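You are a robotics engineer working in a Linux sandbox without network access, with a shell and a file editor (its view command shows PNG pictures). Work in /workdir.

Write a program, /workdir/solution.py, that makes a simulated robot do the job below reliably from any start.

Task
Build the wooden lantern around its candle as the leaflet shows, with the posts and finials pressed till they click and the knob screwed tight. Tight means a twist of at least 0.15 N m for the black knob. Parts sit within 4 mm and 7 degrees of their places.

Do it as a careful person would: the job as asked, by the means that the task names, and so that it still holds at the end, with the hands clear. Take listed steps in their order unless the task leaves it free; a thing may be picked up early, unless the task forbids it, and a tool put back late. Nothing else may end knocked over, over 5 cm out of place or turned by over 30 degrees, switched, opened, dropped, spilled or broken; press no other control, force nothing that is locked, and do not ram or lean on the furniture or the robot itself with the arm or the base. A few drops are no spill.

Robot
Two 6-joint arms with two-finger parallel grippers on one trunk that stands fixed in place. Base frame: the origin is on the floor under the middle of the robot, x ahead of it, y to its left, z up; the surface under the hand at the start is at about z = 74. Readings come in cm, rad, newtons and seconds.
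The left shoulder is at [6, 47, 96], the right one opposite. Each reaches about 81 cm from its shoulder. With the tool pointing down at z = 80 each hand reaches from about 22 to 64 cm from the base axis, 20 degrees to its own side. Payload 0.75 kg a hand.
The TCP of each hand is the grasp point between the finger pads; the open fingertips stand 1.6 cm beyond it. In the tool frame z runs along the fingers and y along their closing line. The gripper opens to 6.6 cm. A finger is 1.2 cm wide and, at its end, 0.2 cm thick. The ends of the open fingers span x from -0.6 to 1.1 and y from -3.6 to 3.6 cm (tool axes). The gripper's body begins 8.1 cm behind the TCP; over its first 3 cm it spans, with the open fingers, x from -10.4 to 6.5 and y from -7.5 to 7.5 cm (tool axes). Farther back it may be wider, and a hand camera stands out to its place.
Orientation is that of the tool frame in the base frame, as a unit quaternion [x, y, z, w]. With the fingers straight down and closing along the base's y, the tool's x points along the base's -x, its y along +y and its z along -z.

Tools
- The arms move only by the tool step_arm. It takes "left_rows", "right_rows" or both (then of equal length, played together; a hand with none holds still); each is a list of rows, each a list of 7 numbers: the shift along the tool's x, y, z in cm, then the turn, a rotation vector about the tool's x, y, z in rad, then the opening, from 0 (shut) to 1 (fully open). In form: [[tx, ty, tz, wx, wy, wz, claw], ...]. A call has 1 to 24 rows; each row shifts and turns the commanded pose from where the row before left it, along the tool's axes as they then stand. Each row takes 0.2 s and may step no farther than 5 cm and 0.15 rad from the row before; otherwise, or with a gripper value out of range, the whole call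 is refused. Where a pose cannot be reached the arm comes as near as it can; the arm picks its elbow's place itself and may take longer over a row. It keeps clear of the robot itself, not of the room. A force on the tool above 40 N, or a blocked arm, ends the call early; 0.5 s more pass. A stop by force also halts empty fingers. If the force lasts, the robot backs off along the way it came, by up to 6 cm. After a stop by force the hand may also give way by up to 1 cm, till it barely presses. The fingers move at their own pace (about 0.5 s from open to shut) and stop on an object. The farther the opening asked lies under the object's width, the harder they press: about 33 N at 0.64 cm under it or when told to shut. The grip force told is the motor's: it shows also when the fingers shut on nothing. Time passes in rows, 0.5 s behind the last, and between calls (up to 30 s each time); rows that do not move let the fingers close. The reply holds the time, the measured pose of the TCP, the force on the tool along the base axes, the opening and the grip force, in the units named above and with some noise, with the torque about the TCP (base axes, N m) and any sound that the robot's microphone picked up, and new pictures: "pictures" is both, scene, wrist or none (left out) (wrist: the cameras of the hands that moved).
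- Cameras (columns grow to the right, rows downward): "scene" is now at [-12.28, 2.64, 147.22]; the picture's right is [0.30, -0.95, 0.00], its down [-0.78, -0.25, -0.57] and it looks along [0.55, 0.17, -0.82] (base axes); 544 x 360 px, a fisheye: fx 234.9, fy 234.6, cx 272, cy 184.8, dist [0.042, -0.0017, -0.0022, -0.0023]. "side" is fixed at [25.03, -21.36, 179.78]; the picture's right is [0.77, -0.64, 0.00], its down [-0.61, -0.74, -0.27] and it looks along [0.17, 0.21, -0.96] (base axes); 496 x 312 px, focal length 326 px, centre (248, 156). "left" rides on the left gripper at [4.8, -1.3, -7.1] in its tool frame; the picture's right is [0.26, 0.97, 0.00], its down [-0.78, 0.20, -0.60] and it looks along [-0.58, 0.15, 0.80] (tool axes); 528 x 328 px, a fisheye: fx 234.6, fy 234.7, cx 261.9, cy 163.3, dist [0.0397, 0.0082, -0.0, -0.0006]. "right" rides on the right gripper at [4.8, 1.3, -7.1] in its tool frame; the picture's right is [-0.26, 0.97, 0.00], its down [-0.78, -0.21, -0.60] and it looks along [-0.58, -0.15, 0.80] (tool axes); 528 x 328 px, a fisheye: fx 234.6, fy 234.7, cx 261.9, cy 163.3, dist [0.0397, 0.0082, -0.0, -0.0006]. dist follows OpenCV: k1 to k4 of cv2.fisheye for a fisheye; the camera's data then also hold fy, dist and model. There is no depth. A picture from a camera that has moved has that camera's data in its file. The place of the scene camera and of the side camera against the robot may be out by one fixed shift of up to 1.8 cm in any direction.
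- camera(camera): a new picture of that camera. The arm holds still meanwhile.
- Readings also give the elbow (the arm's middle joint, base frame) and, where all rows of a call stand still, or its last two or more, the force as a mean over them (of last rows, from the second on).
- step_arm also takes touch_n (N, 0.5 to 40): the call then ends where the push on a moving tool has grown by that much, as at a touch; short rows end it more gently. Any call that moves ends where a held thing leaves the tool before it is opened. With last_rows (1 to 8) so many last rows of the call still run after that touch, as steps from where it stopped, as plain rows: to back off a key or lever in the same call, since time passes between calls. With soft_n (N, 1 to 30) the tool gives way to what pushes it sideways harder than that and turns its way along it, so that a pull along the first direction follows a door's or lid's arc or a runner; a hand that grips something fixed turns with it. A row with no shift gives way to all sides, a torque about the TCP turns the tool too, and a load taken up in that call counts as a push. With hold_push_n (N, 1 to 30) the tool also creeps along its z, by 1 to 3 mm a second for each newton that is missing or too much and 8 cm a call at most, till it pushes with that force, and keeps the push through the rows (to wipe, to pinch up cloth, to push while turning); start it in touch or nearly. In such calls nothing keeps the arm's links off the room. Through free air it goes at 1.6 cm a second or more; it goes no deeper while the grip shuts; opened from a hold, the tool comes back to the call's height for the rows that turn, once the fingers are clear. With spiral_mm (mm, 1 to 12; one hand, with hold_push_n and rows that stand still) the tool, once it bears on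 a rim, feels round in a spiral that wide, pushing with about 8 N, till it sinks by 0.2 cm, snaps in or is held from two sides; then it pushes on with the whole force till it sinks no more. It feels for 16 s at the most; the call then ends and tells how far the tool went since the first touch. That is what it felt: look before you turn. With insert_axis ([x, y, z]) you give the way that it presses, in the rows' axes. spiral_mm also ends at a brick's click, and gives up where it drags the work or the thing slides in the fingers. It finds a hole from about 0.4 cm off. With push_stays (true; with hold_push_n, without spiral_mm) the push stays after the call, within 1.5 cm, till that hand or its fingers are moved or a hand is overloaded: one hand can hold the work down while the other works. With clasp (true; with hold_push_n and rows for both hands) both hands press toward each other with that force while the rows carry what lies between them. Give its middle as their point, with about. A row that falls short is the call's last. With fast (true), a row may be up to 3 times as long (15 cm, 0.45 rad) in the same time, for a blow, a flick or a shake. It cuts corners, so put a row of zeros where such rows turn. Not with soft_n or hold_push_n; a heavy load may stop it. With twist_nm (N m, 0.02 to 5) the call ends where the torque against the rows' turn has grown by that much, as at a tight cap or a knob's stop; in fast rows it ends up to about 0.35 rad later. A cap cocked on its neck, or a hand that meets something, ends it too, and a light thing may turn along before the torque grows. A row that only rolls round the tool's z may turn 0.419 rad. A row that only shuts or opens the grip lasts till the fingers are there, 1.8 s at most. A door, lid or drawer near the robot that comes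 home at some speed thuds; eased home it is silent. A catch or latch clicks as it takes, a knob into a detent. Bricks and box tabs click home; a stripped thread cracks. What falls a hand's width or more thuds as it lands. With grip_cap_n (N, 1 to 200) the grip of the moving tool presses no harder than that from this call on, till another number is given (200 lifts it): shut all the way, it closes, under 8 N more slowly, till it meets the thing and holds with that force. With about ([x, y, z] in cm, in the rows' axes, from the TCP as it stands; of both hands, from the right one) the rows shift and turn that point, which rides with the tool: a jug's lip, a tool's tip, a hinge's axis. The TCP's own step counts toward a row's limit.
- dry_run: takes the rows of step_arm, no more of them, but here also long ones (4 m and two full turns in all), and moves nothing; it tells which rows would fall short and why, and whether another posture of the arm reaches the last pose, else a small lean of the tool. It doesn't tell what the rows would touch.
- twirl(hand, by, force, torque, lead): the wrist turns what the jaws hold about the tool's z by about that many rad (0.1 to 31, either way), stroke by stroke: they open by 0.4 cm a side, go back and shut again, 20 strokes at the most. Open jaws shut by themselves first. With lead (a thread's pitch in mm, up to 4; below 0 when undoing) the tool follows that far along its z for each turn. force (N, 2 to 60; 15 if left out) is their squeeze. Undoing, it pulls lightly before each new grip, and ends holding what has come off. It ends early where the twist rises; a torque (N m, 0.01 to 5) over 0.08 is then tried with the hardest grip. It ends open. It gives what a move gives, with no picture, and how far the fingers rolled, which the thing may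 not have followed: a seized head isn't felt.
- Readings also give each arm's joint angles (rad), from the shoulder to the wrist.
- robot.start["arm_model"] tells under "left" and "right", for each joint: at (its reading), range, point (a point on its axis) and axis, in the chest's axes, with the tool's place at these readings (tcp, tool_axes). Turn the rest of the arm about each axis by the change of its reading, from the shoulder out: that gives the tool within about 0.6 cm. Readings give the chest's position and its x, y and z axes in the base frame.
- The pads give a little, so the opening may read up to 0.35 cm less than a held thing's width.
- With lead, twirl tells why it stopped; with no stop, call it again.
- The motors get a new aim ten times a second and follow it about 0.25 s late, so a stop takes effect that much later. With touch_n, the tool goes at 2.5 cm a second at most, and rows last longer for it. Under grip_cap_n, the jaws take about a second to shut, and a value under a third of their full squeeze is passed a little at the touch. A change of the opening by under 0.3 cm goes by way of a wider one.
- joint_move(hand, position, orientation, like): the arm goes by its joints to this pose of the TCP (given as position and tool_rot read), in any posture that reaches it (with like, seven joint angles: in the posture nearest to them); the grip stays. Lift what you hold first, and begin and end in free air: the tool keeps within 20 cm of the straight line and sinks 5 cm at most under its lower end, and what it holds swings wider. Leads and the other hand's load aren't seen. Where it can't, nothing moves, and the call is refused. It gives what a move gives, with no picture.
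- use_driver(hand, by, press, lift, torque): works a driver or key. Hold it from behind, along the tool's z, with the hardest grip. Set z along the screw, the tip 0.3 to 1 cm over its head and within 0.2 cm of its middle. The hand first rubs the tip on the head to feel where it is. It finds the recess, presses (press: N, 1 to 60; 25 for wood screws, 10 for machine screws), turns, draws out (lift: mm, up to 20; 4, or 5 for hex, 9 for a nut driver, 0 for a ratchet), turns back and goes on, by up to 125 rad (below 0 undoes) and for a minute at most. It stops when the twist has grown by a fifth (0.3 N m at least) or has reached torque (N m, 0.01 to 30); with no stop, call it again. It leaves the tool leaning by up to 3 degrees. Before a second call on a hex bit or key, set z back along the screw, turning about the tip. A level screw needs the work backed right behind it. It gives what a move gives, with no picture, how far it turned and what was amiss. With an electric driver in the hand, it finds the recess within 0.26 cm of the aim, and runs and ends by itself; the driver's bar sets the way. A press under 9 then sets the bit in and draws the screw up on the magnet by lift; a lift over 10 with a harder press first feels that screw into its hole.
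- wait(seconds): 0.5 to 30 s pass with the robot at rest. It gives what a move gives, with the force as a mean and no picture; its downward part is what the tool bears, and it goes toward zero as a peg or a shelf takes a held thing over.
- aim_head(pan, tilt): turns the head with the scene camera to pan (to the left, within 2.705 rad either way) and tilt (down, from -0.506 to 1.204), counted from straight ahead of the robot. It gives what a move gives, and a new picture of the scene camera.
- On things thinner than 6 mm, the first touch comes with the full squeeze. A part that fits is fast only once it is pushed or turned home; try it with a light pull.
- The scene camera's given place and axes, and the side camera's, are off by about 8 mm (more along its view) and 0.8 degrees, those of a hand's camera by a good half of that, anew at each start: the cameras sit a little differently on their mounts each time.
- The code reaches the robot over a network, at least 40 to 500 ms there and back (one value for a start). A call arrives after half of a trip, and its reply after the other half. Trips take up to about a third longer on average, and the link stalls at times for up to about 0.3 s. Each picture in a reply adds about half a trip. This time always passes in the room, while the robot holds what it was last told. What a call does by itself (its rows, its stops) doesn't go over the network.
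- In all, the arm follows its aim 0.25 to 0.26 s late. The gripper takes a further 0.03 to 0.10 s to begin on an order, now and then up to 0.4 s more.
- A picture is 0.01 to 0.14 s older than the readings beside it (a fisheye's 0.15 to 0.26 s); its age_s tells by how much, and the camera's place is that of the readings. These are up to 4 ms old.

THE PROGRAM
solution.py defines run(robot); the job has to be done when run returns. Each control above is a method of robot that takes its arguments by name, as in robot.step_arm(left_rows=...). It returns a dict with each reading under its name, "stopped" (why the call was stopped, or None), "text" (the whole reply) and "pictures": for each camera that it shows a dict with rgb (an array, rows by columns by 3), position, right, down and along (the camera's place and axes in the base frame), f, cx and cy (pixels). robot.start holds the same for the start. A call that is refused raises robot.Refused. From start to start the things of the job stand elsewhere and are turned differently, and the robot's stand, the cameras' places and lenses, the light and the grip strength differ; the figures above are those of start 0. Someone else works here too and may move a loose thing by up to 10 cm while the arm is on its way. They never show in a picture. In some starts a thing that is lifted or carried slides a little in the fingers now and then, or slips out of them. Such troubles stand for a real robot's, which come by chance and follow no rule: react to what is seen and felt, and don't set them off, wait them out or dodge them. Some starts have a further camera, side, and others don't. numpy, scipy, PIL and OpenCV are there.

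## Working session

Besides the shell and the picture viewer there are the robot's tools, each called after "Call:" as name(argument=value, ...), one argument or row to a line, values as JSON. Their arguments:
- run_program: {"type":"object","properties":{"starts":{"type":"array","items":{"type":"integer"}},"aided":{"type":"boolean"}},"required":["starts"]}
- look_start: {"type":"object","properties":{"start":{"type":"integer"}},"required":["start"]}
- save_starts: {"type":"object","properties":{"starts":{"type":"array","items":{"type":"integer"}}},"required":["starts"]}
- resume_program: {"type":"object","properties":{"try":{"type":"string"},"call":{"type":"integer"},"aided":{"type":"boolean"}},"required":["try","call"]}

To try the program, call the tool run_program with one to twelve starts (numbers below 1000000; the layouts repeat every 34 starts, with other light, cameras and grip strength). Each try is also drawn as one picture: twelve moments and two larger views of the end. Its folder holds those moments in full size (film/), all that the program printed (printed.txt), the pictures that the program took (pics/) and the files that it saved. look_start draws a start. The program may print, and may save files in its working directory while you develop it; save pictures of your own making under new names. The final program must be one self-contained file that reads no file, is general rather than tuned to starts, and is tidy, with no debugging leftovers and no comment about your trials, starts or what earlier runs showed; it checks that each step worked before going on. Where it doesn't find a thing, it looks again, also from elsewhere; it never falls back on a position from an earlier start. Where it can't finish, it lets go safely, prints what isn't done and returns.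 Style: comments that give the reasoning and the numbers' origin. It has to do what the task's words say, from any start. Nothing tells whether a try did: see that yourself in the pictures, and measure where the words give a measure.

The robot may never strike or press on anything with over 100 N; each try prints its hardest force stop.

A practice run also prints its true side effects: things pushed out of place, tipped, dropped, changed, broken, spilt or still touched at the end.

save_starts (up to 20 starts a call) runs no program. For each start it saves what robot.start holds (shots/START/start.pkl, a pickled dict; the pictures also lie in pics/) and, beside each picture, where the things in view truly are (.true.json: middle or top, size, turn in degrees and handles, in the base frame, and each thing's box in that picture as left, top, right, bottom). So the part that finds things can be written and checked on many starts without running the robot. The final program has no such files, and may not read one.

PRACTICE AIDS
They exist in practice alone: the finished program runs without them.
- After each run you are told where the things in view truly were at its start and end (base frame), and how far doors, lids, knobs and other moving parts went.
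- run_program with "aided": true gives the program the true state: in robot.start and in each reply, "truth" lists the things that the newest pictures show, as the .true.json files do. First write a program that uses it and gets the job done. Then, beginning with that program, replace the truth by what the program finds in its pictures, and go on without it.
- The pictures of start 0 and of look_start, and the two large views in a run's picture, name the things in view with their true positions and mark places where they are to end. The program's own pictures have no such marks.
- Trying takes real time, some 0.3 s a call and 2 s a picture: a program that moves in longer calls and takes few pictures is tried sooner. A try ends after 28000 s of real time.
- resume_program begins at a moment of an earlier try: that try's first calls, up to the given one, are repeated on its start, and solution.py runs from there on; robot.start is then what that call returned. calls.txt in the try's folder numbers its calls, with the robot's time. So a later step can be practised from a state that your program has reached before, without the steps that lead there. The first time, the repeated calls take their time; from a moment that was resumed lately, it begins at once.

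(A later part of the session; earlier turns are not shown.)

```bash
cd /workdir; cat src/f_hand.py src/d_finding.py
```

```text
# ---------------------------------------------------------------- one arm

def camera_pose(data):
    U, _, V = np.linalg.svd(np.array([data['right'], data['down'], data['along']]).T)
    return pose(data['position'], U @ V)


class Hand:
    """Moves one arm, whose joints trail their commands by friction and sag.

    A joint only follows once its command leads it by a certain angle. That lead is added to each
    command, for the direction that the joint is to go in, and is learnt anew from each free move.
    """
    # The leads in rad, measured on these arms: the middle between both directions and half their
    # difference, each as a constant and as a share of the joint's load.
    SAG = np.array([[0, -4, -4, 0, -1, 1], [0, -9.5, -8, 0, 0, 0]]) / 1000
    PLAY = np.array([[2.1, 3.5, 2.5, 1.2, 2, 1.2], [0, 7.5, 5, 0, 0, 0]]) / 1000
    SCATTER = np.array([1.2, 2, 2.5, 3, 3.5, 3]) / 1000   # of a lead from move to move
    STIFFNESS = np.array([70, 265, 240, 70, 190, 20])   # N m a rad, measured by pressing
    TICK = 0.00153   # the step of the joint readings
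    OPEN = 6.6

    def __init__(self, robot, world, side, hands, heard):
        self.robot, self.side, self.hands, self.heard = robot, side, hands, heard
        start = robot.start
        self.wrist = Wrist(world, side, self.angles(start))
        mount = inverse(self.told(start)) @ camera_pose(start['pictures'][side])
        self.camera = Camera(world, mount, [0.35, 0.35, 0.5] + [0.006] * 3, self.wrist)   # the task's mounting error
        self.fingers = Thing(world, 'fingers', pose(), [0.08] * 3 + [0.002] * 3, self.wrist)
        self.claw, self.squeeze, self.held = 1.0, 200, None
        self.way, self.learnt = np.zeros(6), np.zeros((6, 2))   # for each joint: more sag, more play
        self.unsure = np.tile(np.diag([0.003, 0.002]) ** 2, (6, 1, 1))
        self.read(start)
        self.assume(self.q)
        self.window = Picture(start['pictures'][side], self.camera)
        self.hide(self.window)
        self.window.free = cv2.erode(self.window.free, np.ones((21, 21)))   # aims miss by some 10 px

    def told(self, reply):
        return pose(reply[f'{self.side}_position'], Rotation.from_quat(reply[f'{self.side}_tool_rot']).as_matrix())

    def angles(self, reply):
        """The joint angles. They read in steps of 1.5 mrad; the tool's pose is told more finely and fills these in."""
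        q = np.array(reply[f'{self.side}_joint angles'])[READINGS] * SIGNS[self.side]
        weights = 0.0005 / np.repeat([0.01, 0.0007], 3)
        slopes = np.vstack([jacobian(self.side, q) * weights[:, None], np.eye(6)])
        misses = np.pad(step_to(self.told(reply), linkage(self.side, q)[0]) * weights, (0, 6))
        return q + np.linalg.lstsq(slopes, misses, rcond=None)[0]

    @property
    def q(self):
        return self.wrist.q

    def read(self, reply):
        q = self.angles(reply)
        if abs(q - self.q).max() > 0.0006:   # less than that is the readings' own noise
            self.wrist.read(q)
        self.gap = reply[f'{self.side}_finger_gap']
        self.twist = -self.told(reply)[:3, 2] @ reply[f'{self.side}_torque']   # against a forward roll

    def call(self, tool, **arguments):
        try:
            reply = getattr(self.robot, tool)(**arguments)
        except self.robot.Refused as refusal:
            self.assume(self.q)
            raise Trouble(f'{tool} was refused: {refusal}') from None
        for hand in self.hands.values() if tool != 'camera' else ():
            hand.read(reply)
        self.heard += [sound for line in re.findall('heard: (.*)', reply['text']) for sound in line.split(', ')]
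        return reply

    def pose(self, q=None):
        """Where the fingers truly are, now or at the readings q."""
        return self.wrist.pose(q) @ self.fingers.local()

    def posture(self, T):
        """Roughly the readings at any number of poses; good enough to judge their strain."""
        errors = self.wrist.world.x[self.wrist.errors]
        return joints_for(self.side, pose(-errors[9:12]) @ T) - errors[:6]

    def joints(self, T, near=None):
        """The readings at which the fingers truly have the pose T, by Newton's method."""
        q = self.posture(T) if near is None else near
        for _ in range(6):
            miss = step_to(T, self.pose(q))
            if norm(miss * [1, 1, 1, 20, 20, 20]) < 0.005:
                break
            q = q + np.clip(np.linalg.solve(jacobian(self.side, q), miss), -0.3, 0.3)
        if norm(miss[:3]) > 0.1 or q[2] < CRANK + 0.2 or q[4] < 0.12 or (q < LOWEST).any() or (q > HIGHEST).any():
            raise Trouble(f'the {self.side} hand cannot reach there')
        return q

    def grips(self, part):
        """Whether the shut fingers have the part between them; the task says that the pads give by up to 0.35 cm."""
        return max(GRIPS[part.kind][2] - 0.4, 0.2) < self.gap < GRIPS[part.kind][2] + 0.3

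    def balls(self, gap=None):
        load = self.held and (self.held.shape, inverse(self.pose()) @ self.held.pose())
        return bulk(self.gap if gap is None else gap, load)

    def solids(self, q=None):
        """The hand and forearm as obstacles for the other hand."""
        _, points, axes = linkage(self.side, self.q if q is None else q)
        forearm = pose(points[2], np.c_[cross(axes[2], axes[3]), axes[2], axes[3]])
        return [(SHAPES['gripper'], self.pose(q)), (SHAPES['fingers'], self.pose(q)), (SHAPES['forearm'], forearm)]

    def lead(self, q, way):
        load = loads(self.side, q)
        return (self.SAG[0] + self.SAG[1] * load + self.learnt[:, 0]
                + way * (self.PLAY[0] + self.PLAY[1] * abs(load) + self.learnt[:, 1]))

    def learn(self, before, asked):
        """A small Kalman filter for each joint. One that has stuck shows only that it needs more than it got."""
        surprise = self.command - self.q - self.lead(self.q, self.way)
        stuck = abs(self.q - before) < 0.5 * self.TICK
        self.unsure += np.diag([0.0006, 0.0002]) ** 2 * (1 + 10 * min(norm(self.q - before), 1))
        for k in np.flatnonzero(asked & ~(stuck & (surprise * self.way < 0))):
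            lever = np.array([1, self.way[k]])
            gain = self.unsure[k] @ lever / (lever @ self.unsure[k] @ lever + self.SCATTER[k] ** 2)
            self.learnt[k] += gain * np.clip(surprise[k] + stuck[k] * self.way[k] * self.TICK, -0.01, 0.01)
            self.unsure[k] -= np.outer(gain, lever @ self.unsure[k])

    def rows(self, command):
        """The rows from the last command to this one, each within the tool's limits.

        The robot keeps steps to 0.01 cm and 0.01 degree; they are rounded here, or the remainders would add up.
        """
        count, rows = int(apart(self.aim, linkage(self.side, command)[0]) / 3.6) + 1, []
        for q in np.linspace(self.command, command, count + 1)[1:]:
            step = step_to(inverse(self.aim) @ linkage(self.side, q)[0], pose())
            shift, spin = step[:3].round(2), np.radians(np.degrees(step[3:]).round(2))
            self.aim = self.aim @ pose(shift, turn(spin))
            rows.append([*shift.tolist(), *spin.tolist(), self.claw])
        self.command = command
        return rows

    def play(self, rows, **options):
        for k in range(0, len(rows), 24):
            reply = self.call('step_arm', **{f'{self.side}_rows': rows[k:k + 24]}, pictures='none', **options)
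            if reply['stopped'] or 'out of reach' in reply['text']:
                self.assume(self.q)
                raise Trouble(f'the {self.side} arm was stopped: {reply["stopped"] or "out of reach"}')

    def follow(self, path, free=True, start=None, rest=1):
        """Takes the joints through the readings of the path, and rests for some rows. Only a free move teaches their leads."""
        rows, before, moved = [], self.q, np.zeros(6, bool)
        at = self.q if start is None else start
        for q in path:
            going = abs(q - at) > 0.5 * self.TICK
            self.way, at, moved = np.where(going, np.sign(q - at), self.way), np.where(going, q, at), moved | going
            rows += self.rows(np.where(moved, q + self.lead(q, self.way), self.command))
        self.meant = path[-1]
        self.play(rows + [row for _ in range(rest) for row in self.rows(self.command)])
        if free:
            self.learn(before, moved)

    def line(self, T, step, q=None, slow=True, needed=1.0):
        """Readings along the straight line to T, from here or from the readings q, slowing down towards its end.

        Beyond the share of it that is needed, the line ends where the arm's reach does.
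        """
        start, path, done = self.pose(q), [self.q if q is None else q], 0.0
        length = apart(start, T) + 1e-6
        while done < length:
            done = min(done + min(step, 0.12 + 0.5 * (length - done) if slow else step), length)
            try:
                path.append(self.joints(nudged(start, step_to(T, start) * done / length), path[-1]))
            except Trouble:
                if done <= needed * length:
                    raise
                break
        return path[1:]

    def move(self, T, step=1.0, within=0.3, tries=3):
        """Goes straight to T through free air, and makes good what is missing."""
        for _ in range(tries):
            self.follow(self.line(T, step))
            if apart(self.pose(), T) < within:
                return

    def open(self, gap, squeeze=200):
        """Sets the fingers' gap, and the most that they may squeeze with in N; 200 is no limit."""
        claw = float(np.clip(gap / self.OPEN, 0, 1))
        if (claw, squeeze) != (self.claw, self.squeeze):
            self.claw, self.squeeze = claw, squeeze
            self.play(self.rows(self.command) + self.rows(self.command), grip_cap_n=squeeze)

    def roll(self, angle, free=True):
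        """Takes the last joint alone to this reading."""
        self.follow(np.linspace(self.meant, [*self.meant[:5], angle], 3)[1:], free, self.meant)

    def hover(self, T, tries):
        """Comes down to T from just above it, with every joint wound up in the way that it takes downwards.

        That repeats to half a millimetre. The leads become the mean of what these tries have needed.
        Tells whether the way was free: in free air the hand ends at most half a centimetre high.
        """
        q = self.joints(T, self.q)
        down = -np.linalg.inv(jacobian(self.side, q))[:, 2]
        self.way = self.way if tries else np.where(down < 0, -1.0, 1.0)
        above = q - 0.5 * down - 0.005 * self.way
        back, forth = (above + self.lead(q, sign * self.way) for sign in (-1, 1))
        commands = [(self.command + back) / 2, back, back, (back + forth) / 2, *np.linspace(forth, forth + q - above, 5)]
        self.meant = q
        self.play([row for command in commands + commands[-1:] for row in self.rows(command)])
        free = (self.pose() - T)[2, 3] < 0.55
        self.learnt[:, 0] += free * (q - self.q) / (min(tries, 2) + 1.2)
        return free

    def sink(self, depth, step, rest=1):
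        """Goes on straight down from where the last move was meant to end; returns how far it is held up."""
        path = self.line(shifted(self.pose(self.meant), -depth * UP), step, self.meant, slow=False)
        self.follow(path, False, self.meant, rest)
        return self.pose()[2, 3] - self.pose(self.meant)[2, 3]

    def wiggle(self, radius):
        """Circles twice round where the last move was meant to end; returns how far the hand is still held up."""
        T = self.pose(self.meant)
        ring = [self.joints(shifted(T, radius * about_z(angle)[0]), self.meant) for angle in np.arange(6) * np.pi / 3]
        self.follow(2 * ring + [self.meant], False, self.meant)
        return (self.pose() - T)[2, 3]

    def press(self, force):
        """Presses down that much harder for a moment, by loading each joint with its share of the force."""
        before, more = self.command, -force * jacobian(self.side, self.q)[2] / 100 / self.STIFFNESS
        self.play([row for share in (0.3, 0.7, 1, 1, 1, 1, 1, 0.7, 0.3, 0, 0, 0) for row in self.rows(before + share * more)])

    def assume(self, command):
        self.command, self.meant, self.aim = command, self.q, linkage(self.side, command)[0]

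    def reckon(self):
        """Gives the arm a command that is known here: rows only tell it steps from its last one."""
        self.assume(self.q + self.lead(self.q, np.zeros(6)))
        self.call('joint_move', hand=self.side, position=self.aim[:3, 3].tolist(),
                  orientation=Rotation.from_matrix(self.aim[:3, :3]).as_quat().tolist(),
                  like=np.insert(self.command * SIGNS[self.side], 2, 0).tolist())

    def sees(self, poses, points):
        """Which of the points the camera would show beside the open fingers, from each of the hand's poses."""
        cameras = poses @ self.camera.local()
        spots = self.window.pixels(carry(self.window.T, (points - cameras[:, None, :3, 3]) @ cameras[:, :3, :3]))
        return self.window.has(self.window.free, spots)

    def hide(self, picture):
        """Leaves this hand and its forearm out of the picture."""
        own = picture.camera is self.camera
        for side in (-1, 1):
            corners = [carry(self.pose(), section) for section in finger_corners(self.gap, side)]
            for near, far in zip(corners, corners[1:]):
                picture.blot(picture.free, np.vstack([near, far]), 3 if own else 1)
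        for shape, T in [] if own else self.solids()[::2]:
            for block in shape.blocks:
                corners = carry(T, box_corners(*block))
                if (carry(inverse(picture.T), corners)[:, 2] > 1).all():
                    picture.blot(picture.free, corners, 2)


# ---------------------------------------------------------------- finding things

LOOSE = ['dish', 'candle', 'roof', *BLOCK_WIDTHS, 'bead', 'knob'] + ['finial'] * 4   # the parts that have no rack


def box_corners(middle, half):
    return middle + half * np.array(list(itertools.product((-1, 1), repeat=3)))


class Finder:
    """Finds things in pictures whose poses are known: by colour in a view from above, then by edges."""
    # For each kind: its colour, the height at which it is widest, that width, and whether it is round.
    LOOKS = {'tray': (GREEN, 1.0, TRAY_SIZE, False), 'base': (BROWN, 1.6, (14.5, 14.5), False),
             'roof': (WHITE, 2.8, (13.2, 13.2), False), 'candle': (CREAM, 5.0, (4.4, 4.4), True),
             'dish': (BROWN, 1.3, (5.8, 5.8), True), 'bead': (WHITE, 1.9, (2.1, 2.1), True),
             'knob': (BLACK, 1.8, (3.0, 3.0), True), 'finial': (BLACK, 1.2, (1.8, 1.8), True),
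             **{name: (BROWN, 1.1, (wide, wide), False) for name, wide in BLOCK_WIDTHS.items()}}
    AREA = np.array([[14.0, -78.0], [92.0, 70.0]])   # all of the table that either arm can reach
    GLIMPSE = 0.02   # the weight of the faintest view that counts in full; one from 30 cm above has 1

    def __init__(self, world):
        self.world = world
        self.probe = Thing(world, None, pose(), np.zeros(6))   # stands in for a guess while it is tested
        self.front = None   # the table's front edge, as x = front[0] + front[1] * y

    def floor_at(self, place):
        """The height of what a thing would stand on here."""
        for tray in self.world.of('tray'):
            if (abs(carry(inverse(tray.pose()), place)[:2]) < np.array(TRAY_SIZE) / 2).all():
                return TABLE + TRAY_FLOOR
        return TABLE

    def on_table(self, places, margin=0.0):
        return places[..., 0] > self.front[0] + self.front[1] * places[..., 1] + margin

    def from_above(self, pictures, colour, height, cell, known=()):
        """The colour on a level plane and how well each cell was seen, leaving out what known things hide."""
        x, y = (np.arange(low, high, cell) for low, high in self.AREA.T)
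        grid = np.stack(np.meshgrid(x, y, [TABLE + height], indexing='ij'), -1)[:, :, 0]
        total, weight = np.zeros(grid.shape[:2], np.float32), np.zeros(grid.shape[:2], np.float32)
        coarse = grid[::4, ::4]   # the projection is smooth, so every fourth cell is enough
        index = np.mgrid[:len(x), :len(y)].astype(np.float32) / 4
        for picture in pictures:
            free = picture.free.copy()
            for thing in known:
                for block in thing.shape.blocks:
                    picture.blot(free, carry(thing.pose(), box_corners(*block)), 1)
            way = picture.T[:3, 3] - coarse
            sharpness = np.maximum(way[..., 2], 0) ** 4 / norm(way) ** 6 * 30 ** 2   # near and steep counts most
            maps = np.dstack([picture.pixels(coarse), sharpness]).astype(np.float32)
            u, v, sharpness = cv2.split(cv2.remap(maps, index[1], index[0], cv2.INTER_LINEAR, borderMode=cv2.BORDER_REPLICATE))
            seen = sharpness * cv2.remap(free, u, v, cv2.INTER_NEAREST)
            total += seen * cv2.remap(picture.paint[colour], u, v, cv2.INTER_LINEAR) / 255
            weight += seen
        return grid, total / (weight + 1e-6), weight

    def find_front_edge(self, pictures):
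        """The table begins where the brown floor and the robot's black stand end."""
        grid, brown, weight = self.from_above(pictures, BROWN, 0, 0.5)
        seen = ramp(weight, 0, self.GLIMPSE)
        off = (brown + self.from_above(pictures, BLACK, 0, 0.5)[1] > 0.5) * seen
        on = seen - off
        split = (np.cumsum(off - 1.5 * on, 0)[:70]).argmax(0)
        columns = np.flatnonzero((abs(grid[0, :, 1]) < 45) & (split > 0) & (seen[split + 3, np.arange(len(split))] > 0.9))
        x, y = grid[split[columns], columns, 0] + 0.25, grid[0, columns, 1]
        lines = [(np.median(x - slope * y), slope) for slope in np.arange(-0.3, 0.3, 0.01)]
        self.front = min(lines, key=lambda line: np.minimum(abs(x - line[0] - line[1] * y), 1.5).sum())

    def find_leaflet(self, picture):
        """The leaflet is the one leaning sheet that is full of print and has plain wall around it."""
        light = picture.tones[..., 0].astype(np.float32)
        printed = cv2.morphologyEx(light, cv2.MORPH_BLACKHAT, np.ones((7, 7))) > 0.15 * cv2.dilate(light, np.ones((7, 7)))
        printed = cv2.blur(cv2.morphologyEx(printed.astype(np.float32), cv2.MORPH_CLOSE, np.ones((9, 9))), (3, 3))
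        wide, high = SHAPES['leaflet'].half[1], SHAPES['leaflet'].height
        sheet = [(0, y, z) for y in np.linspace(2 - wide, wide - 2, 10) for z in np.linspace(2, high - 2, 8)]
        around = [(0, y, z) for y in (-wide - 0.5, wide + 0.5) for z in np.linspace(8, high, 10)]
        around += [(0, y, high + 1) for y in np.linspace(-wide, wide, 12)]
        places = np.mgrid[52:84:0.7, -25:25:0.7, TABLE:TABLE + 1].reshape(3, -1).T
        options = []
        for yaw in np.arange(-0.3, 0.31, 0.05):
            R = about_z(yaw) @ about_y(LEAFLET_LEAN)
            inside, outside = (picture.sample(printed, picture.pixels(places[:, None] + np.array(points) @ R.T)).mean(1)
                               for points in (sheet, around))
            options.append(((inside - outside).max(), pose(places[(inside - outside).argmax()], R)))
        return self.world.add('leaflet', max(options, key=lambda option: option[0])[1], spread(1.0, 0.01, 0.01, 0.04))

    def guesses(self, kind, pictures, count, known):
        """The poses at which the kind's colour fills its outline and stops there, best first."""
        colour, height, size, is_round = self.LOOKS[kind]
        cell = max(0.25, size[0] / 24)
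        grid, paint, weight = self.from_above(pictures, colour, height, cell, known)
        seen, band = ramp(weight, 0, self.GLIMPSE), max(0.7, size[0] / 10)
        half = int((norm(size) / 2 + band) / cell) + 1
        cells = np.mgrid[-half:half + 1, -half:half + 1].transpose(1, 2, 0) * cell
        yaws = [0] if is_round else np.radians(np.arange(-30, 31, 5) if kind == 'tray' else np.arange(-45, 45, 10))
        scores = []
        for yaw in yaws:
            beyond = norm(cells) - size[0] / 2 if is_round else (abs(cells @ about_z(yaw)[:2, :2]) - np.array(size) / 2).max(-1)
            means = []
            for kernel, doubt in (((beyond < 0) & (beyond > -2 * band), 0.25), ((beyond > 0) & (beyond < band), 0.05)):
                kernel = (kernel / kernel.sum()).astype(np.float32)
                means.append(cv2.filter2D(paint * seen, -1, kernel) / (cv2.filter2D(seen, -1, kernel) * (1 - doubt) + doubt))
            scores.append(means[0] - means[1])
        best = np.max(scores, 0)
        if self.front is not None:
            best *= self.on_table(grid)
        found = []
        for _ in range(count):
            i, j = np.unravel_index(best.argmax(), best.shape)
            if best[i, j] < 0.2:
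                break
            place = grid[i, j] * [1, 1, 0]
            floor = TABLE if kind in ('tray', 'base') else TABLE + 1.4 if kind == 'roof' else self.floor_at(place)
            found.append((float(best[i, j]), upright(place + floor * UP, yaws[np.argmax([score[i, j] for score in scores])])))
            best[norm(grid[..., :2] - place[:2]) < 0.7 * size[1]] = 0
        return found

    def settle(self, thing, pictures, doubt):
        """Fits one thing to its four best pictures; returns the share of its edges found, and how many were sought."""
        start, prior, middle = thing.pose(), np.diag(np.asarray(doubt, float) ** -2), thing.middle()
        others = [(other.shape, other.pose()) for other in self.world.things if other is not thing]
        sights = []
        for picture in sorted(pictures, key=lambda picture: norm(picture.T[:3, 3] - middle)):
            if len(sights) < 4 and picture.has(picture.free, picture.pixels(middle)):
                sights += [sight for sight in [Sight(picture, thing, start, others)] if sight.count >= 10]
        for reach in (16, 12, 8, 5, 3.5, 2.5)[2 * (thing.shape.height < 5):] if sights else ():
            for sight in sights:
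                sight.project(thing.pose())
                sight.search(reach)
            to_middle = np.block([[np.eye(3), skew(thing.pose()[:3, 3] - thing.middle())], [np.zeros((3, 3)), np.eye(3)]])
            H, g = (sum(terms) for terms in zip(*(sight.evidence() for sight in sights)))
            step = np.linalg.solve(to_middle.T @ H @ to_middle + prior, to_middle.T @ g + prior @ step_to(start, thing.pose()))
            thing.put(nudged(thing.pose(), step), doubt)
        return agreement(sights), sum(sight.worth.sum() for sight in sights)

    def obstacles(self):
        return [thing for thing in self.world.things if thing.kind not in ('tray', 'wall', 'stand')]

    def coverage(self, pictures):
        """Places all over the table, and how well the pictures show what may lie there."""
        grid, _, weight = self.from_above(pictures, BLACK, 1.0, 1.5, self.obstacles())
        return grid, weight

    def find(self, kinds, pictures):
        """Adds to the world those of the kinds that show in the pictures, the clearest first."""
        kinds, found = list(kinds), []
        for group in (('roof', 'candle'), tuple(self.LOOKS)):   # tall things hide small ones
            options, known = [], self.obstacles()
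            for kind in sorted(set(kinds) & set(group)):
                self.probe.kind, self.probe.shape = kind, SHAPES[kind]
                for score, T in self.guesses(kind, pictures, kinds.count(kind) + 3, known):
                    self.probe.put(T, self.doubt(kind, 0.6))
                    share, worth = self.settle(self.probe, pictures, self.doubt(kind, 0.6))
                    options.append((share * worth / (worth + 4) + 0.5 * score, kind, self.probe.pose()))
            for merit, kind, T in sorted(options, key=lambda option: -option[0]):
                taken = any(self.clash(kind, T, thing) for thing in self.world.of('base', *LOOSE) if thing.parent is None)
                if merit > 0.7 and kind in kinds and not taken:
                    found.append(self.world.add(kind, T, self.doubt(kind, 0.25)))
                    kinds.remove(kind)
        return found

    @staticmethod
    def clash(kind, T, thing):
        """Whether a find lies where a known thing does. A block that is partly under the roof cannot be told by its size."""
        shape = SHAPES[kind]
        if thing.kind == 'roof':
            corners = carry(inverse(thing.pose()) @ T, box_corners(shape.middle, shape.half))
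            return kind in BLOCK_WIDTHS and abs(corners[:, :2]).max(1).min() < thing.shape.half[0] - 0.5
        return norm(T[:2, 3] - thing.pose()[:2, 3]) < 0.8 * max(thing.shape.half[0], shape.half[0])

    @staticmethod
    def doubt(kind, shift):
        """Loose parts stand flat, but the roof may lie askew on a rim or on other parts."""
        return spread(shift, shift, shift / 5, shift / 4) if kind == 'roof' else spread(shift, 0.02, 0.003, shift / 3)
```

```bash
cd /workdir; cat src/c_vision.py
```

```text
# ---------------------------------------------------------------- pictures

class Picture:
    """One picture with its lens, its pose T, and how much each pixel has of each of the kit's colours."""

    def __init__(self, data, camera):
        self.camera, self.T, self.q = camera, camera.pose(), camera.parent and camera.parent.q
        self.focus = np.array([data['f'], data.get('fy', data['f'])])
        self.centre = np.array([data['cx'], data['cy']]) - 0.5   # counted from the first pixel's middle
        self.fisheye = np.array(data['dist']) if data.get('model') == 'fisheye' else None
        rgb = cv2.GaussianBlur(data['rgb'].astype(np.float32), (0, 0), 0.6)
        rows, columns = rgb.shape[:2]
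        self.inside = np.zeros((rows, columns), np.uint8)
        cv2.circle(self.inside, (columns // 2, rows // 2), round(1.19 * data['f']), 1, -1)   # the lens's circle
        self.inside[:3] = self.inside[-3:] = self.inside[:, :3] = self.inside[:, -3:] = 0
        self.free = self.inside.copy()
        # Colour steps count half as much again as brightness steps: shadows make none.
        tones = cv2.transform(rgb, np.array([[1 / 3, 1 / 3, 1 / 3], [1.5, -1.5, 0], [0, 1.5, -1.5]]))
        self.tones = (tones * 64).astype(np.int16)   # whole numbers save memory
        self.paint, self.sights = self._colours(cv2.GaussianBlur(rgb, (0, 0), 0.5)), {}

    def _colours(self, rgb):
        """Colours are judged against the grey table, which takes out exposure and colour cast."""
        grid = np.mgrid[34:76:1.5, -60:60:1.5, TABLE:TABLE + 1].reshape(3, -1).T
        spots = self.pixels(grid)
        seen = self.sample(rgb, spots)[self.has(self.inside, spots)] + 1
        seen = seen[seen[:, 1] > 85]
        if self.camera.greys:
            known = np.median(np.diff(np.log(self.camera.greys)), 0)
            grey = seen[(abs(np.diff(np.log(seen)) - known) < [0.04, 0.06]).all(1)]
        else:   # trays, wood and floor are all more yellow than the table
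            yellow = np.log(seen[:, 1] / seen[:, 2])
            grey = seen[abs(yellow - np.quantile(yellow, 0.2)) < 0.04]
        if len(grey) > 60 or not self.camera.greys:
            self.camera.greys.append(np.median(grey, 0))
        # The cast belongs to the camera, the brightness also to the view.
        greys = np.array(self.camera.greys)
        table = np.median(greys / greys[:, 1:2], 0) * np.sqrt(greys[-1, 1] * np.median(greys[:, 1]))
        level = np.log((rgb + 12) / (table + 12).astype(np.float32))
        red, yellow, light = level[..., 0] - level[..., 1], level[..., 1] - level[..., 2], level[..., 1]
        paint = [None] * 6
        paint[GREEN] = ramp(-red, 0.025, 0.06) * ramp(yellow, 0.03, 0.09)
        paint[BROWN] = ramp(red, 0.07, 0.14)
        paint[CREAM] = ramp(yellow, 0.04, 0.13) * ramp(red, -0.045, -0.015) * ramp(-red, -0.2, -0.12) * ramp(light, -0.7, -0.4)
        plain = ramp(-yellow, -0.1, -0.04) * ramp(-red, -0.1, -0.05)
        paint[GREY] = plain * ramp(light, -1.1, -0.7)
        paint[WHITE] = plain * np.clip(ramp(light, 0.02, 0.2) + ramp(-yellow, 0.02, 0.08), 0, 1) * ramp(light, -0.2, 0)
        paint[BLACK] = ramp(-light, 0.55, 0.95) * ramp(-red, -0.2, -0.1)
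        return [(layer * 255).astype(np.uint8) for layer in paint]

    def pixels(self, points):
        seen = (points - self.T[:3, 3]) @ self.T[:3, :3]
        if self.fisheye is None:
            scale = 1 / np.maximum(seen[..., 2], 1e-3)
        else:
            aside = np.hypot(seen[..., 0], seen[..., 1]) + 1e-9
            angle = np.minimum(np.arctan2(aside, seen[..., 2]), 1.6)
            k, square = self.fisheye, angle * angle
            scale = angle * (1 + square * (k[0] + square * (k[1] + square * (k[2] + square * k[3])))) / aside
        return self.centre + self.focus * seen[..., :2] * scale[..., None]

    @staticmethod
    def sample(image, spots):
        flat = spots.reshape(-1, 2).astype(np.float32)
        padded = np.concatenate([flat, np.zeros((-len(flat) % 256, 2), np.float32)]).reshape(-1, 256, 2)
        values = cv2.remap(image, padded, None, cv2.INTER_LINEAR, borderMode=cv2.BORDER_REPLICATE)
        return values.reshape(-1, *image.shape[2:])[:len(flat)].reshape(*spots.shape[:-1], *image.shape[2:])

    @staticmethod
    def has(mask, spots):
        index = np.clip(spots + 0.5, 0, [mask.shape[1] - 1, mask.shape[0] - 1]).astype(int)
        return mask[index[..., 1], index[..., 0]] > 0

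    def shows(self, thing):
        """The share of its edges that were found, and how many were sought, of a thing and all that it carries."""
        sights = [sight for other, sight in self.sights.items() if other is thing or other.under(thing)]
        return agreement(sights), sum(sight.worth.sum() for sight in sights)

    def blot(self, mask, corners, border=0):
        """Clears from the mask what the convex body with these corners covers."""
        corners = np.asarray(corners)
        share = np.linspace(0, 1, 6)[:, None, None, None]   # a fisheye bends the edges
        spots = self.pixels((corners * share + corners[:, None] * (1 - share)).reshape(-1, 3))
        hull = cv2.convexHull(np.clip(spots, -2000, 2000).round().astype(np.int32))
        cv2.fillConvexPoly(mask, hull, 0)
        if border:
            cv2.polylines(mask, [hull], True, 0, 2 * border)


class Sight:
    """The edges of one thing in one picture: where they should be, and where they are found."""

    def __init__(self, picture, thing, T, others):
        self.picture, self.thing = picture, thing
        eye = picture.T[:3, 3]
        own_eye = carry(inverse(T), eye)
        edges = thing.shape.outline(own_eye)
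        points = carry(T, edges[:, :3])
        keep = picture.has(picture.inside if thing.kind == 'fingers' else picture.free, picture.pixels(points))
        keep &= norm(cross(edges[:, 3:6], unit(own_eye - edges[:, :3]))) > 0.15   # not seen end on
        middle = carry(T, thing.shape.middle) - eye
        for shape, place in [(thing.shape, T)] + others if keep.any() else ():
            way = carry(place, shape.middle) - eye
            span = shape.radius / norm(way) + thing.shape.radius / norm(middle)
            if keep.any() and (span > 0.7 or norm(unit(way) - unit(middle)) < 1.1 * span):
                back = inverse(place)
                keep[keep] = ~shape.hides(carry(back, points[keep]), carry(back, eye))
        self.edges = edges[keep]
        view = own_eye - self.edges[:, :3]
        self.rim = ((view * self.edges[:, 6:9]).sum(1) > 0) != ((view * self.edges[:, 9:12]).sum(1) > 0)
        self.count, self.reach, self.share, self.worth = len(self.edges), None, 0.0, np.zeros(0)

    def project(self, T):
        """Works out each point's pixel, and how that moves across the edge as the thing does."""
        points = carry(T, self.edges[:, :3])
        self.spots = self.picture.pixels(points)
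        slope = (self.picture.pixels(points[:, None] + 1e-3 * np.eye(3)) - self.spots[:, None]) / 1e-3
        along = np.einsum('ni,nij->nj', self.edges[:, 3:6] @ T[:3, :3].T, slope)
        out = np.einsum('ni,nij->nj', (self.edges[:, 6:9] + self.edges[:, 9:12]) @ T[:3, :3].T, slope)
        across = unit(along[:, ::-1] * [1, -1])
        self.across = across * np.where((across * out).sum(1) < 0, -1, 1)[:, None]
        # Points nearer than 4 px to each other read the same pixels and so count for less.
        self.worth = np.minimum(norm(along) * self.edges[:, 13] / 4, 1)
        push = np.einsum('nij,nj->ni', slope, self.across)
        self.lever = np.c_[push, cross(points - carry(T, self.thing.shape.middle), push)]

    def doubt(self, covariance):
        """How far, in pixels, the edges may lie from where they are expected."""
        return 2.5 * np.sqrt(np.quantile(((self.lever @ covariance) * self.lever).sum(1), 0.8))

    def search(self, reach):
        """Looks across each edge for the sharpest step that has the thing's colour on its inner side."""
        self.reach = reach
        stride = max(0.5, reach / 16)
        steps = np.arange(-round(reach / stride) - 5, round(reach / stride) + 6) * stride
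        line = self.spots[:, None] + steps[:, None] * self.across[:, None]
        aside = 1.3 * self.across[:, None, ::-1] * [1, -1]
        tones = self.picture.sample(self.picture.tones, np.array([line - aside, line, line + aside])).mean(0) / 64
        sharp = norm(tones[:, 3:] - tones[:, :-3]) / np.sqrt(tones[:, 3:, 0] + tones[:, :-3, 0] + 16)
        paint = np.zeros(line.shape[:2])
        for colour in np.unique(self.edges[:, 12]):
            rows = self.edges[:, 12] == colour
            paint[rows] = self.picture.sample(self.picture.paint[int(colour)], line[rows]) / 255
        inner, outer = np.maximum(paint[:, :-9], paint[:, 2:-7]), paint[:, 9:]
        before, middle, after = sharp[:, 2:-4], sharp[:, 3:-3], sharp[:, 4:-2]
        where = (steps[:-9] + steps[9:]) / 2
        contrast = np.maximum(inner - outer, 0)
        if reach > 9:   # from afar only the border of the colour can be told from other edges
            fits = contrast * self.rim[:, None]
        else:
            fits = np.where(self.rim[:, None], (inner + contrast) / 2, np.maximum(inner, outer) / 2)
        peak = (middle >= before) & (middle > after) & (middle > 0.3) & (fits > 0.12)
        score = peak * np.sqrt(middle) * fits * np.exp(-0.5 * (where / (0.6 * reach)) ** 2)
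        best = np.arange(self.count), score.argmax(1)
        bend = np.minimum(before[best] - 2 * middle[best] + after[best], -1e-6)
        offset = where[best[1]] + stride * np.clip((before[best] - after[best]) / bend / 2, -1, 1)
        self.found = self.spots + offset[:, None] * self.across
        self.hit = score[best] > 0
        if self.thing.kind != 'fingers':
            self.hit &= self.picture.has(self.picture.free, self.found)

    def evidence(self):
        """The normal equations for the step of the thing against the camera."""
        miss = ((self.found - self.spots) * self.across).sum(1)
        self.share = (self.worth * self.hit * (abs(miss) < 1.1)).sum() / self.worth.sum()
        noise = max(0.5, self.reach / 5)
        weight = self.worth * self.hit / (1 + (miss / (2 * noise)) ** 2) ** 2 / noise ** 2
        # Blur and glare swell or shrink an outline by about 0.3 px; a seventh unknown takes that up.
        lever = np.c_[self.lever, self.rim]
        H, g = lever.T @ (lever * weight[:, None]), lever.T @ (weight * miss)
        swell = H[:6, 6] / (H[6, 6] + 1 / 0.3 ** 2)
        H, g = H[:6, :6] - np.outer(swell, H[6, :6]), g[:6] - swell * g[6]
        # However many points agree, no picture fixes a thing better than to a third of a pixel.
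        distance = norm(self.thing.middle() - self.picture.T[:3, 3])
        limit = max(0.015, 0.6 * noise * distance / self.picture.focus[0])
        damping = np.eye(6) + H * np.repeat([limit, limit / self.thing.shape.radius], 3) ** 2
        return np.linalg.solve(damping, H), np.linalg.solve(damping, g)


def agreement(sights):
    """The share of all the edges sought that were found in their places."""
    return sum(s.share * s.worth.sum() for s in sights) / (sum(s.worth.sum() for s in sights) + 1e-9)


# ---------------------------------------------------------------- the estimate of where everything is

class Frame:
    """A pose under a parent frame, with six unknowns in the estimate that nudge it."""

    def __init__(self, world, T, doubt, parent=None):
        self.world, self.unknowns = world, world.allot(6)
        self.put(T, doubt, parent)

    def put(self, T, doubt, parent=None):
        self.nominal, self.parent = T, parent
        self.world.forget(self.unknowns, doubt)

    def loosen(self, doubt, about=None):
        """Adds doubt; that of the turn may be about another point of the parent frame."""
        lever = np.eye(6)
        if about is not None:
            lever[:3, 3:] = skew(about - self.local()[:3, 3])
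        self.world.P[self.unknowns, self.unknowns] += lever @ np.diag(np.square(doubt)) @ lever.T

    def local(self):
        return nudged(self.nominal, self.world.x[self.unknowns])

    def pose(self):
        return self.local() if self.parent is None else self.parent.pose() @ self.local()

    def lever(self, point):
        """How the unknowns shift and turn a point that rides on this frame."""
        if self.parent is None:
            lever, axes = np.zeros((6, len(self.world.x))), np.eye(3)
        else:
            lever, axes = self.parent.lever(point), self.parent.pose()[:3, :3]
        lever[:3, self.unknowns] = np.hstack([axes, skew(self.pose()[:3, 3] - point) @ axes])
        lever[3:, self.unknowns] = np.hstack([np.zeros((3, 3)), axes])
        return lever

    def under(self, frame):
        return self.parent is not None and (self.parent is frame or self.parent.under(frame))


class Camera(Frame):
    def __init__(self, world, T, doubt, parent=None):
        super().__init__(world, T, doubt, parent)
        self.greys = []   # the table's colour in each of its pictures


class Thing(Frame):
    def __init__(self, world, kind, T, doubt, parent=None):
        super().__init__(world, T, doubt, parent)
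        self.kind, self.shape = kind, SHAPES.get(kind)

    def middle(self):
        return carry(self.pose(), self.shape.middle)


class Wrist:
    """Where a hand truly is, given its motors' readings q.

    The task says that a hand lies some millimetres and up to 6 degrees off its readings. That is
    modelled as a zero error of each joint, a sag of the three loaded joints, a shift and tip of
    the arm's foot, and a small remainder that wanders as the arm moves.
    """
    DOUBT = np.array([0.02, 0.012, 0.012, 0.04, 0.04, 0.04] + [0.012] * 3 + [0.5, 0.5, 0.7, 0.005, 0.005])
    WANDER = np.array([0.07] * 3 + [0.0025] * 3)
    parent = None

    def __init__(self, world, side, q):
        self.world, self.side, self.q = world, side, q
        self.errors, self.rest = world.allot(14), world.allot(6)
        world.forget(self.errors, self.DOUBT)
        world.forget(self.rest, self.WANDER)
        self.known = None, None

    def read(self, q):
        moved = step_to(linkage(self.side, q)[0], linkage(self.side, self.q)[0])
        kept = 0.9 * np.exp(-norm(moved[:3]) / 15 - norm(moved[3:]))
        self.q = q
        x, P = self.world.x, self.world.P
        x[self.rest] *= kept
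        P[self.rest] *= kept
        P[:, self.rest] *= kept
        P[self.rest, self.rest] += (1 - kept ** 2) * np.diag(self.WANDER ** 2)

    def _model(self, q):
        errors = self.world.x[self.errors]
        load = np.diag(loads(self.side, q))[:, [1, 2, 4]]
        T, points, axes = linkage(self.side, q + errors[:6] + load @ errors[6:9])
        foot = pose(SHOULDER[self.side] + errors[9:12], turn([*errors[12:], 0])) @ pose(-SHOULDER[self.side])
        return nudged(foot @ T, self.world.x[self.rest]), points, axes, load

    def _now(self):
        key = self.q.tobytes() + self.world.x[self.errors.start:self.rest.stop].tobytes()
        if key != self.known[0]:
            self.known = key, self._model(self.q)
        return self.known[1]

    def pose(self, q=None):
        return (self._now() if q is None else self._model(q))[0]

    def lever(self, point):
        T, points, axes, load = self._now()
        joints = np.vstack([cross(axes, point - points).T, axes.T])

        def rigid(origin):
            return np.block([[np.eye(3), skew(origin - point)], [np.zeros((3, 3)), np.eye(3)]])

        lever = np.zeros((6, len(self.world.x)))
        lever[:, self.errors] = np.hstack([joints, joints @ load, rigid(SHOULDER[self.side])[:, :5]])
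        lever[:, self.rest] = rigid(T[:3, 3])
        return lever

    def under(self, frame):
        return False


class World:
    """A Kalman filter over the errors of arms and cameras and the poses of all things."""
    # The farthest, in pixels, that a thing's edges are sought: large plain things can be followed
    # from far off, small ones would be mistaken for their neighbours.
    REACH = {'tray': 48, 'base': 40, 'fingers': 40, 'roof': 12, 'post': 7, 'panel': 7, 'rack': 7, 'sticks': 7}

    def __init__(self):
        self.x, self.P, self.things = np.zeros(0), np.zeros((0, 0)), []

    def allot(self, count):
        self.x, self.P = np.pad(self.x, (0, count)), np.pad(self.P, (0, count))
        return slice(len(self.x) - count, len(self.x))

    def forget(self, unknowns, doubt):
        self.x[unknowns] = self.P[unknowns] = self.P[:, unknowns] = 0
        self.P[unknowns, unknowns] = np.diag(np.square(doubt))

    def add(self, kind, T, doubt, parent=None):
        self.things.append(Thing(self, kind, T, doubt, parent))
        return self.things[-1]

    def of(self, *kinds):
        return [thing for thing in self.things if thing.kind in kinds]

    def sight(self, picture, thing):
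        others = [(other.shape, other.pose()) for other in self.things if other is not thing]
        return Sight(picture, thing, thing.pose(), [] if thing.kind == 'fingers' else others)

    def study(self, picture, things, tries=2):
        """Improves the estimate from one picture; returns each thing's Sight.

        A fit that finds few edges may have caught the wrong ones. It is then repeated with more
        doubt about the camera's pose, and from other likely turns of it; the best fit counts.
        """
        start, P, camera = self.x.copy(), self.P, picture.camera
        slack = camera.parent.rest if camera.parent else camera.unknowns
        wider = P.copy()
        wider[slack, slack] += np.diag((4 * Wrist.WANDER) ** 2)
        lever = camera.lever(picture.T[:3, 3])[3:]
        kicks = 1.3 * np.linalg.solve(np.linalg.cholesky(lever @ wider @ lever.T), lever @ wider)
        fits = []
        for k, kick in enumerate([0, 0, *kicks, *-kicks][:tries]):
            self.x, self.P = start + kick, wider if k else P
            fitted, sights = self._fit(picture, things, start)
            fits.append((agreement(sights.values()) - 0.08 * (k > 0), -k, self.x, fitted, sights))
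            if fits[-1][0] > 0.68:
                break
        share, _, x, fitted, sights = max(fits)
        self.x, self.P = (start, P) if tries > 2 and share < 0.35 else (x, fitted)
        picture.T = camera.pose()
        return sights

    def anchor(self, picture, things):
        """Fits the pose of a hand's earlier picture to what has been learnt since. That teaches nothing else."""
        wrist = picture.camera.parent
        kept = self.x, self.P, wrist.q
        self.x, self.P, wrist.q = self.x.copy(), np.zeros_like(self.P), picture.q
        self.forget(wrist.rest, 2 * Wrist.WANDER)
        self.study(picture, things)
        self.x, self.P, wrist.q = kept

    def trace(self, picture, thing, slips):
        """Follows a thing that may have slipped by a mix of three steps; returns the best fit's share and unknowns."""
        start, P = self.x, self.P
        family = [other for other in self.things if other is thing or other.under(thing)]
        self.P = np.zeros_like(P)
        self.P[thing.unknowns, thing.unknowns] = 0.3 * slips.T @ slips + np.diag(spread(0.02, 0.02, 0.003, 0.003) ** 2)
        fits = []
        for mix in sorted(itertools.product((0, -1, 1), repeat=3), key=norm):
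            self.x = start.copy()
            self.x[thing.unknowns] += mix @ slips
            sights = self._fit(picture, family, self.x.copy())[1]
            fits.append((agreement(sights.values()) - 0.02 * norm(mix), self.x[thing.unknowns].tolist()))
            if fits[-1][0] > 0.75:
                break
        self.x, self.P = start, P
        return max(fits)

    def _fit(self, picture, things, start):
        """Fits the things' edges, from far to near."""
        camera, P = picture.camera, self.P
        picture.T = camera.pose()
        placed = {thing: (thing.shape, thing.pose()) for thing in self.things}
        sights, doubted = {}, set()
        for attempt in range(8):
            used, wide = [], False
            for thing in things:
                old = sights.get(thing)
                if old is None or (old.reach or 99) > 6:   # what is hidden changes with larger steps
                    others = [entry for other, entry in placed.items() if thing.kind != 'fingers' and other is not thing]
                    sights[thing] = Sight(picture, thing, thing.pose(), others)
                sight = sights[thing]
                if sight.count < 6 or thing in doubted:
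                    sight.reach = 2.5
                    continue
                sight.project(thing.pose())
                lever = thing.lever(thing.middle()) - camera.lever(thing.middle())
                reach, limit = sight.doubt(lever @ P @ lever.T), self.REACH.get(thing.kind, 12)
                if reach > 1.5 * limit and attempt < 3:
                    wide = True
                    continue
                last = old.reach if old is not None and old.reach else None
                sight.search(float(np.clip(reach, 2.5, limit) if last is None else max(2.5, np.clip(reach, last / 2.2, last / 1.4))))
                wide |= sight.reach > 2.5
                used.append((sight, lever))
            if not used:
                continue
            levers = np.vstack([lever for _, lever in used])
            spread_out = levers @ self.P
            for _ in range(3):
                H, g = zip(*(sight.evidence() for sight, _ in used))
                H = block_diag(*H)
                gain = np.linalg.solve((np.eye(len(H)) + H @ spread_out @ levers.T).T, spread_out).T
                self.x = start + gain @ (np.concatenate(g) + H @ levers @ (self.x - start))
                picture.T = camera.pose()
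                for sight, _ in used:
                    sight.project(sight.thing.pose())
            P = self.P - gain @ H @ spread_out
            placed = {thing: (thing.shape, thing.pose()) for thing in self.things}
            # A thing whose edges are mostly missing is not where it was thought; it must not pull at the rest.
            missing = {sight.thing for sight, _ in used if sight.reach <= 2.5 and sight.share < 0.3}
            doubted |= missing
            if not wide and not missing:
                break
        if not used:
            self.x, P = start, self.P
        return (P + P.T) / 2, sights
```

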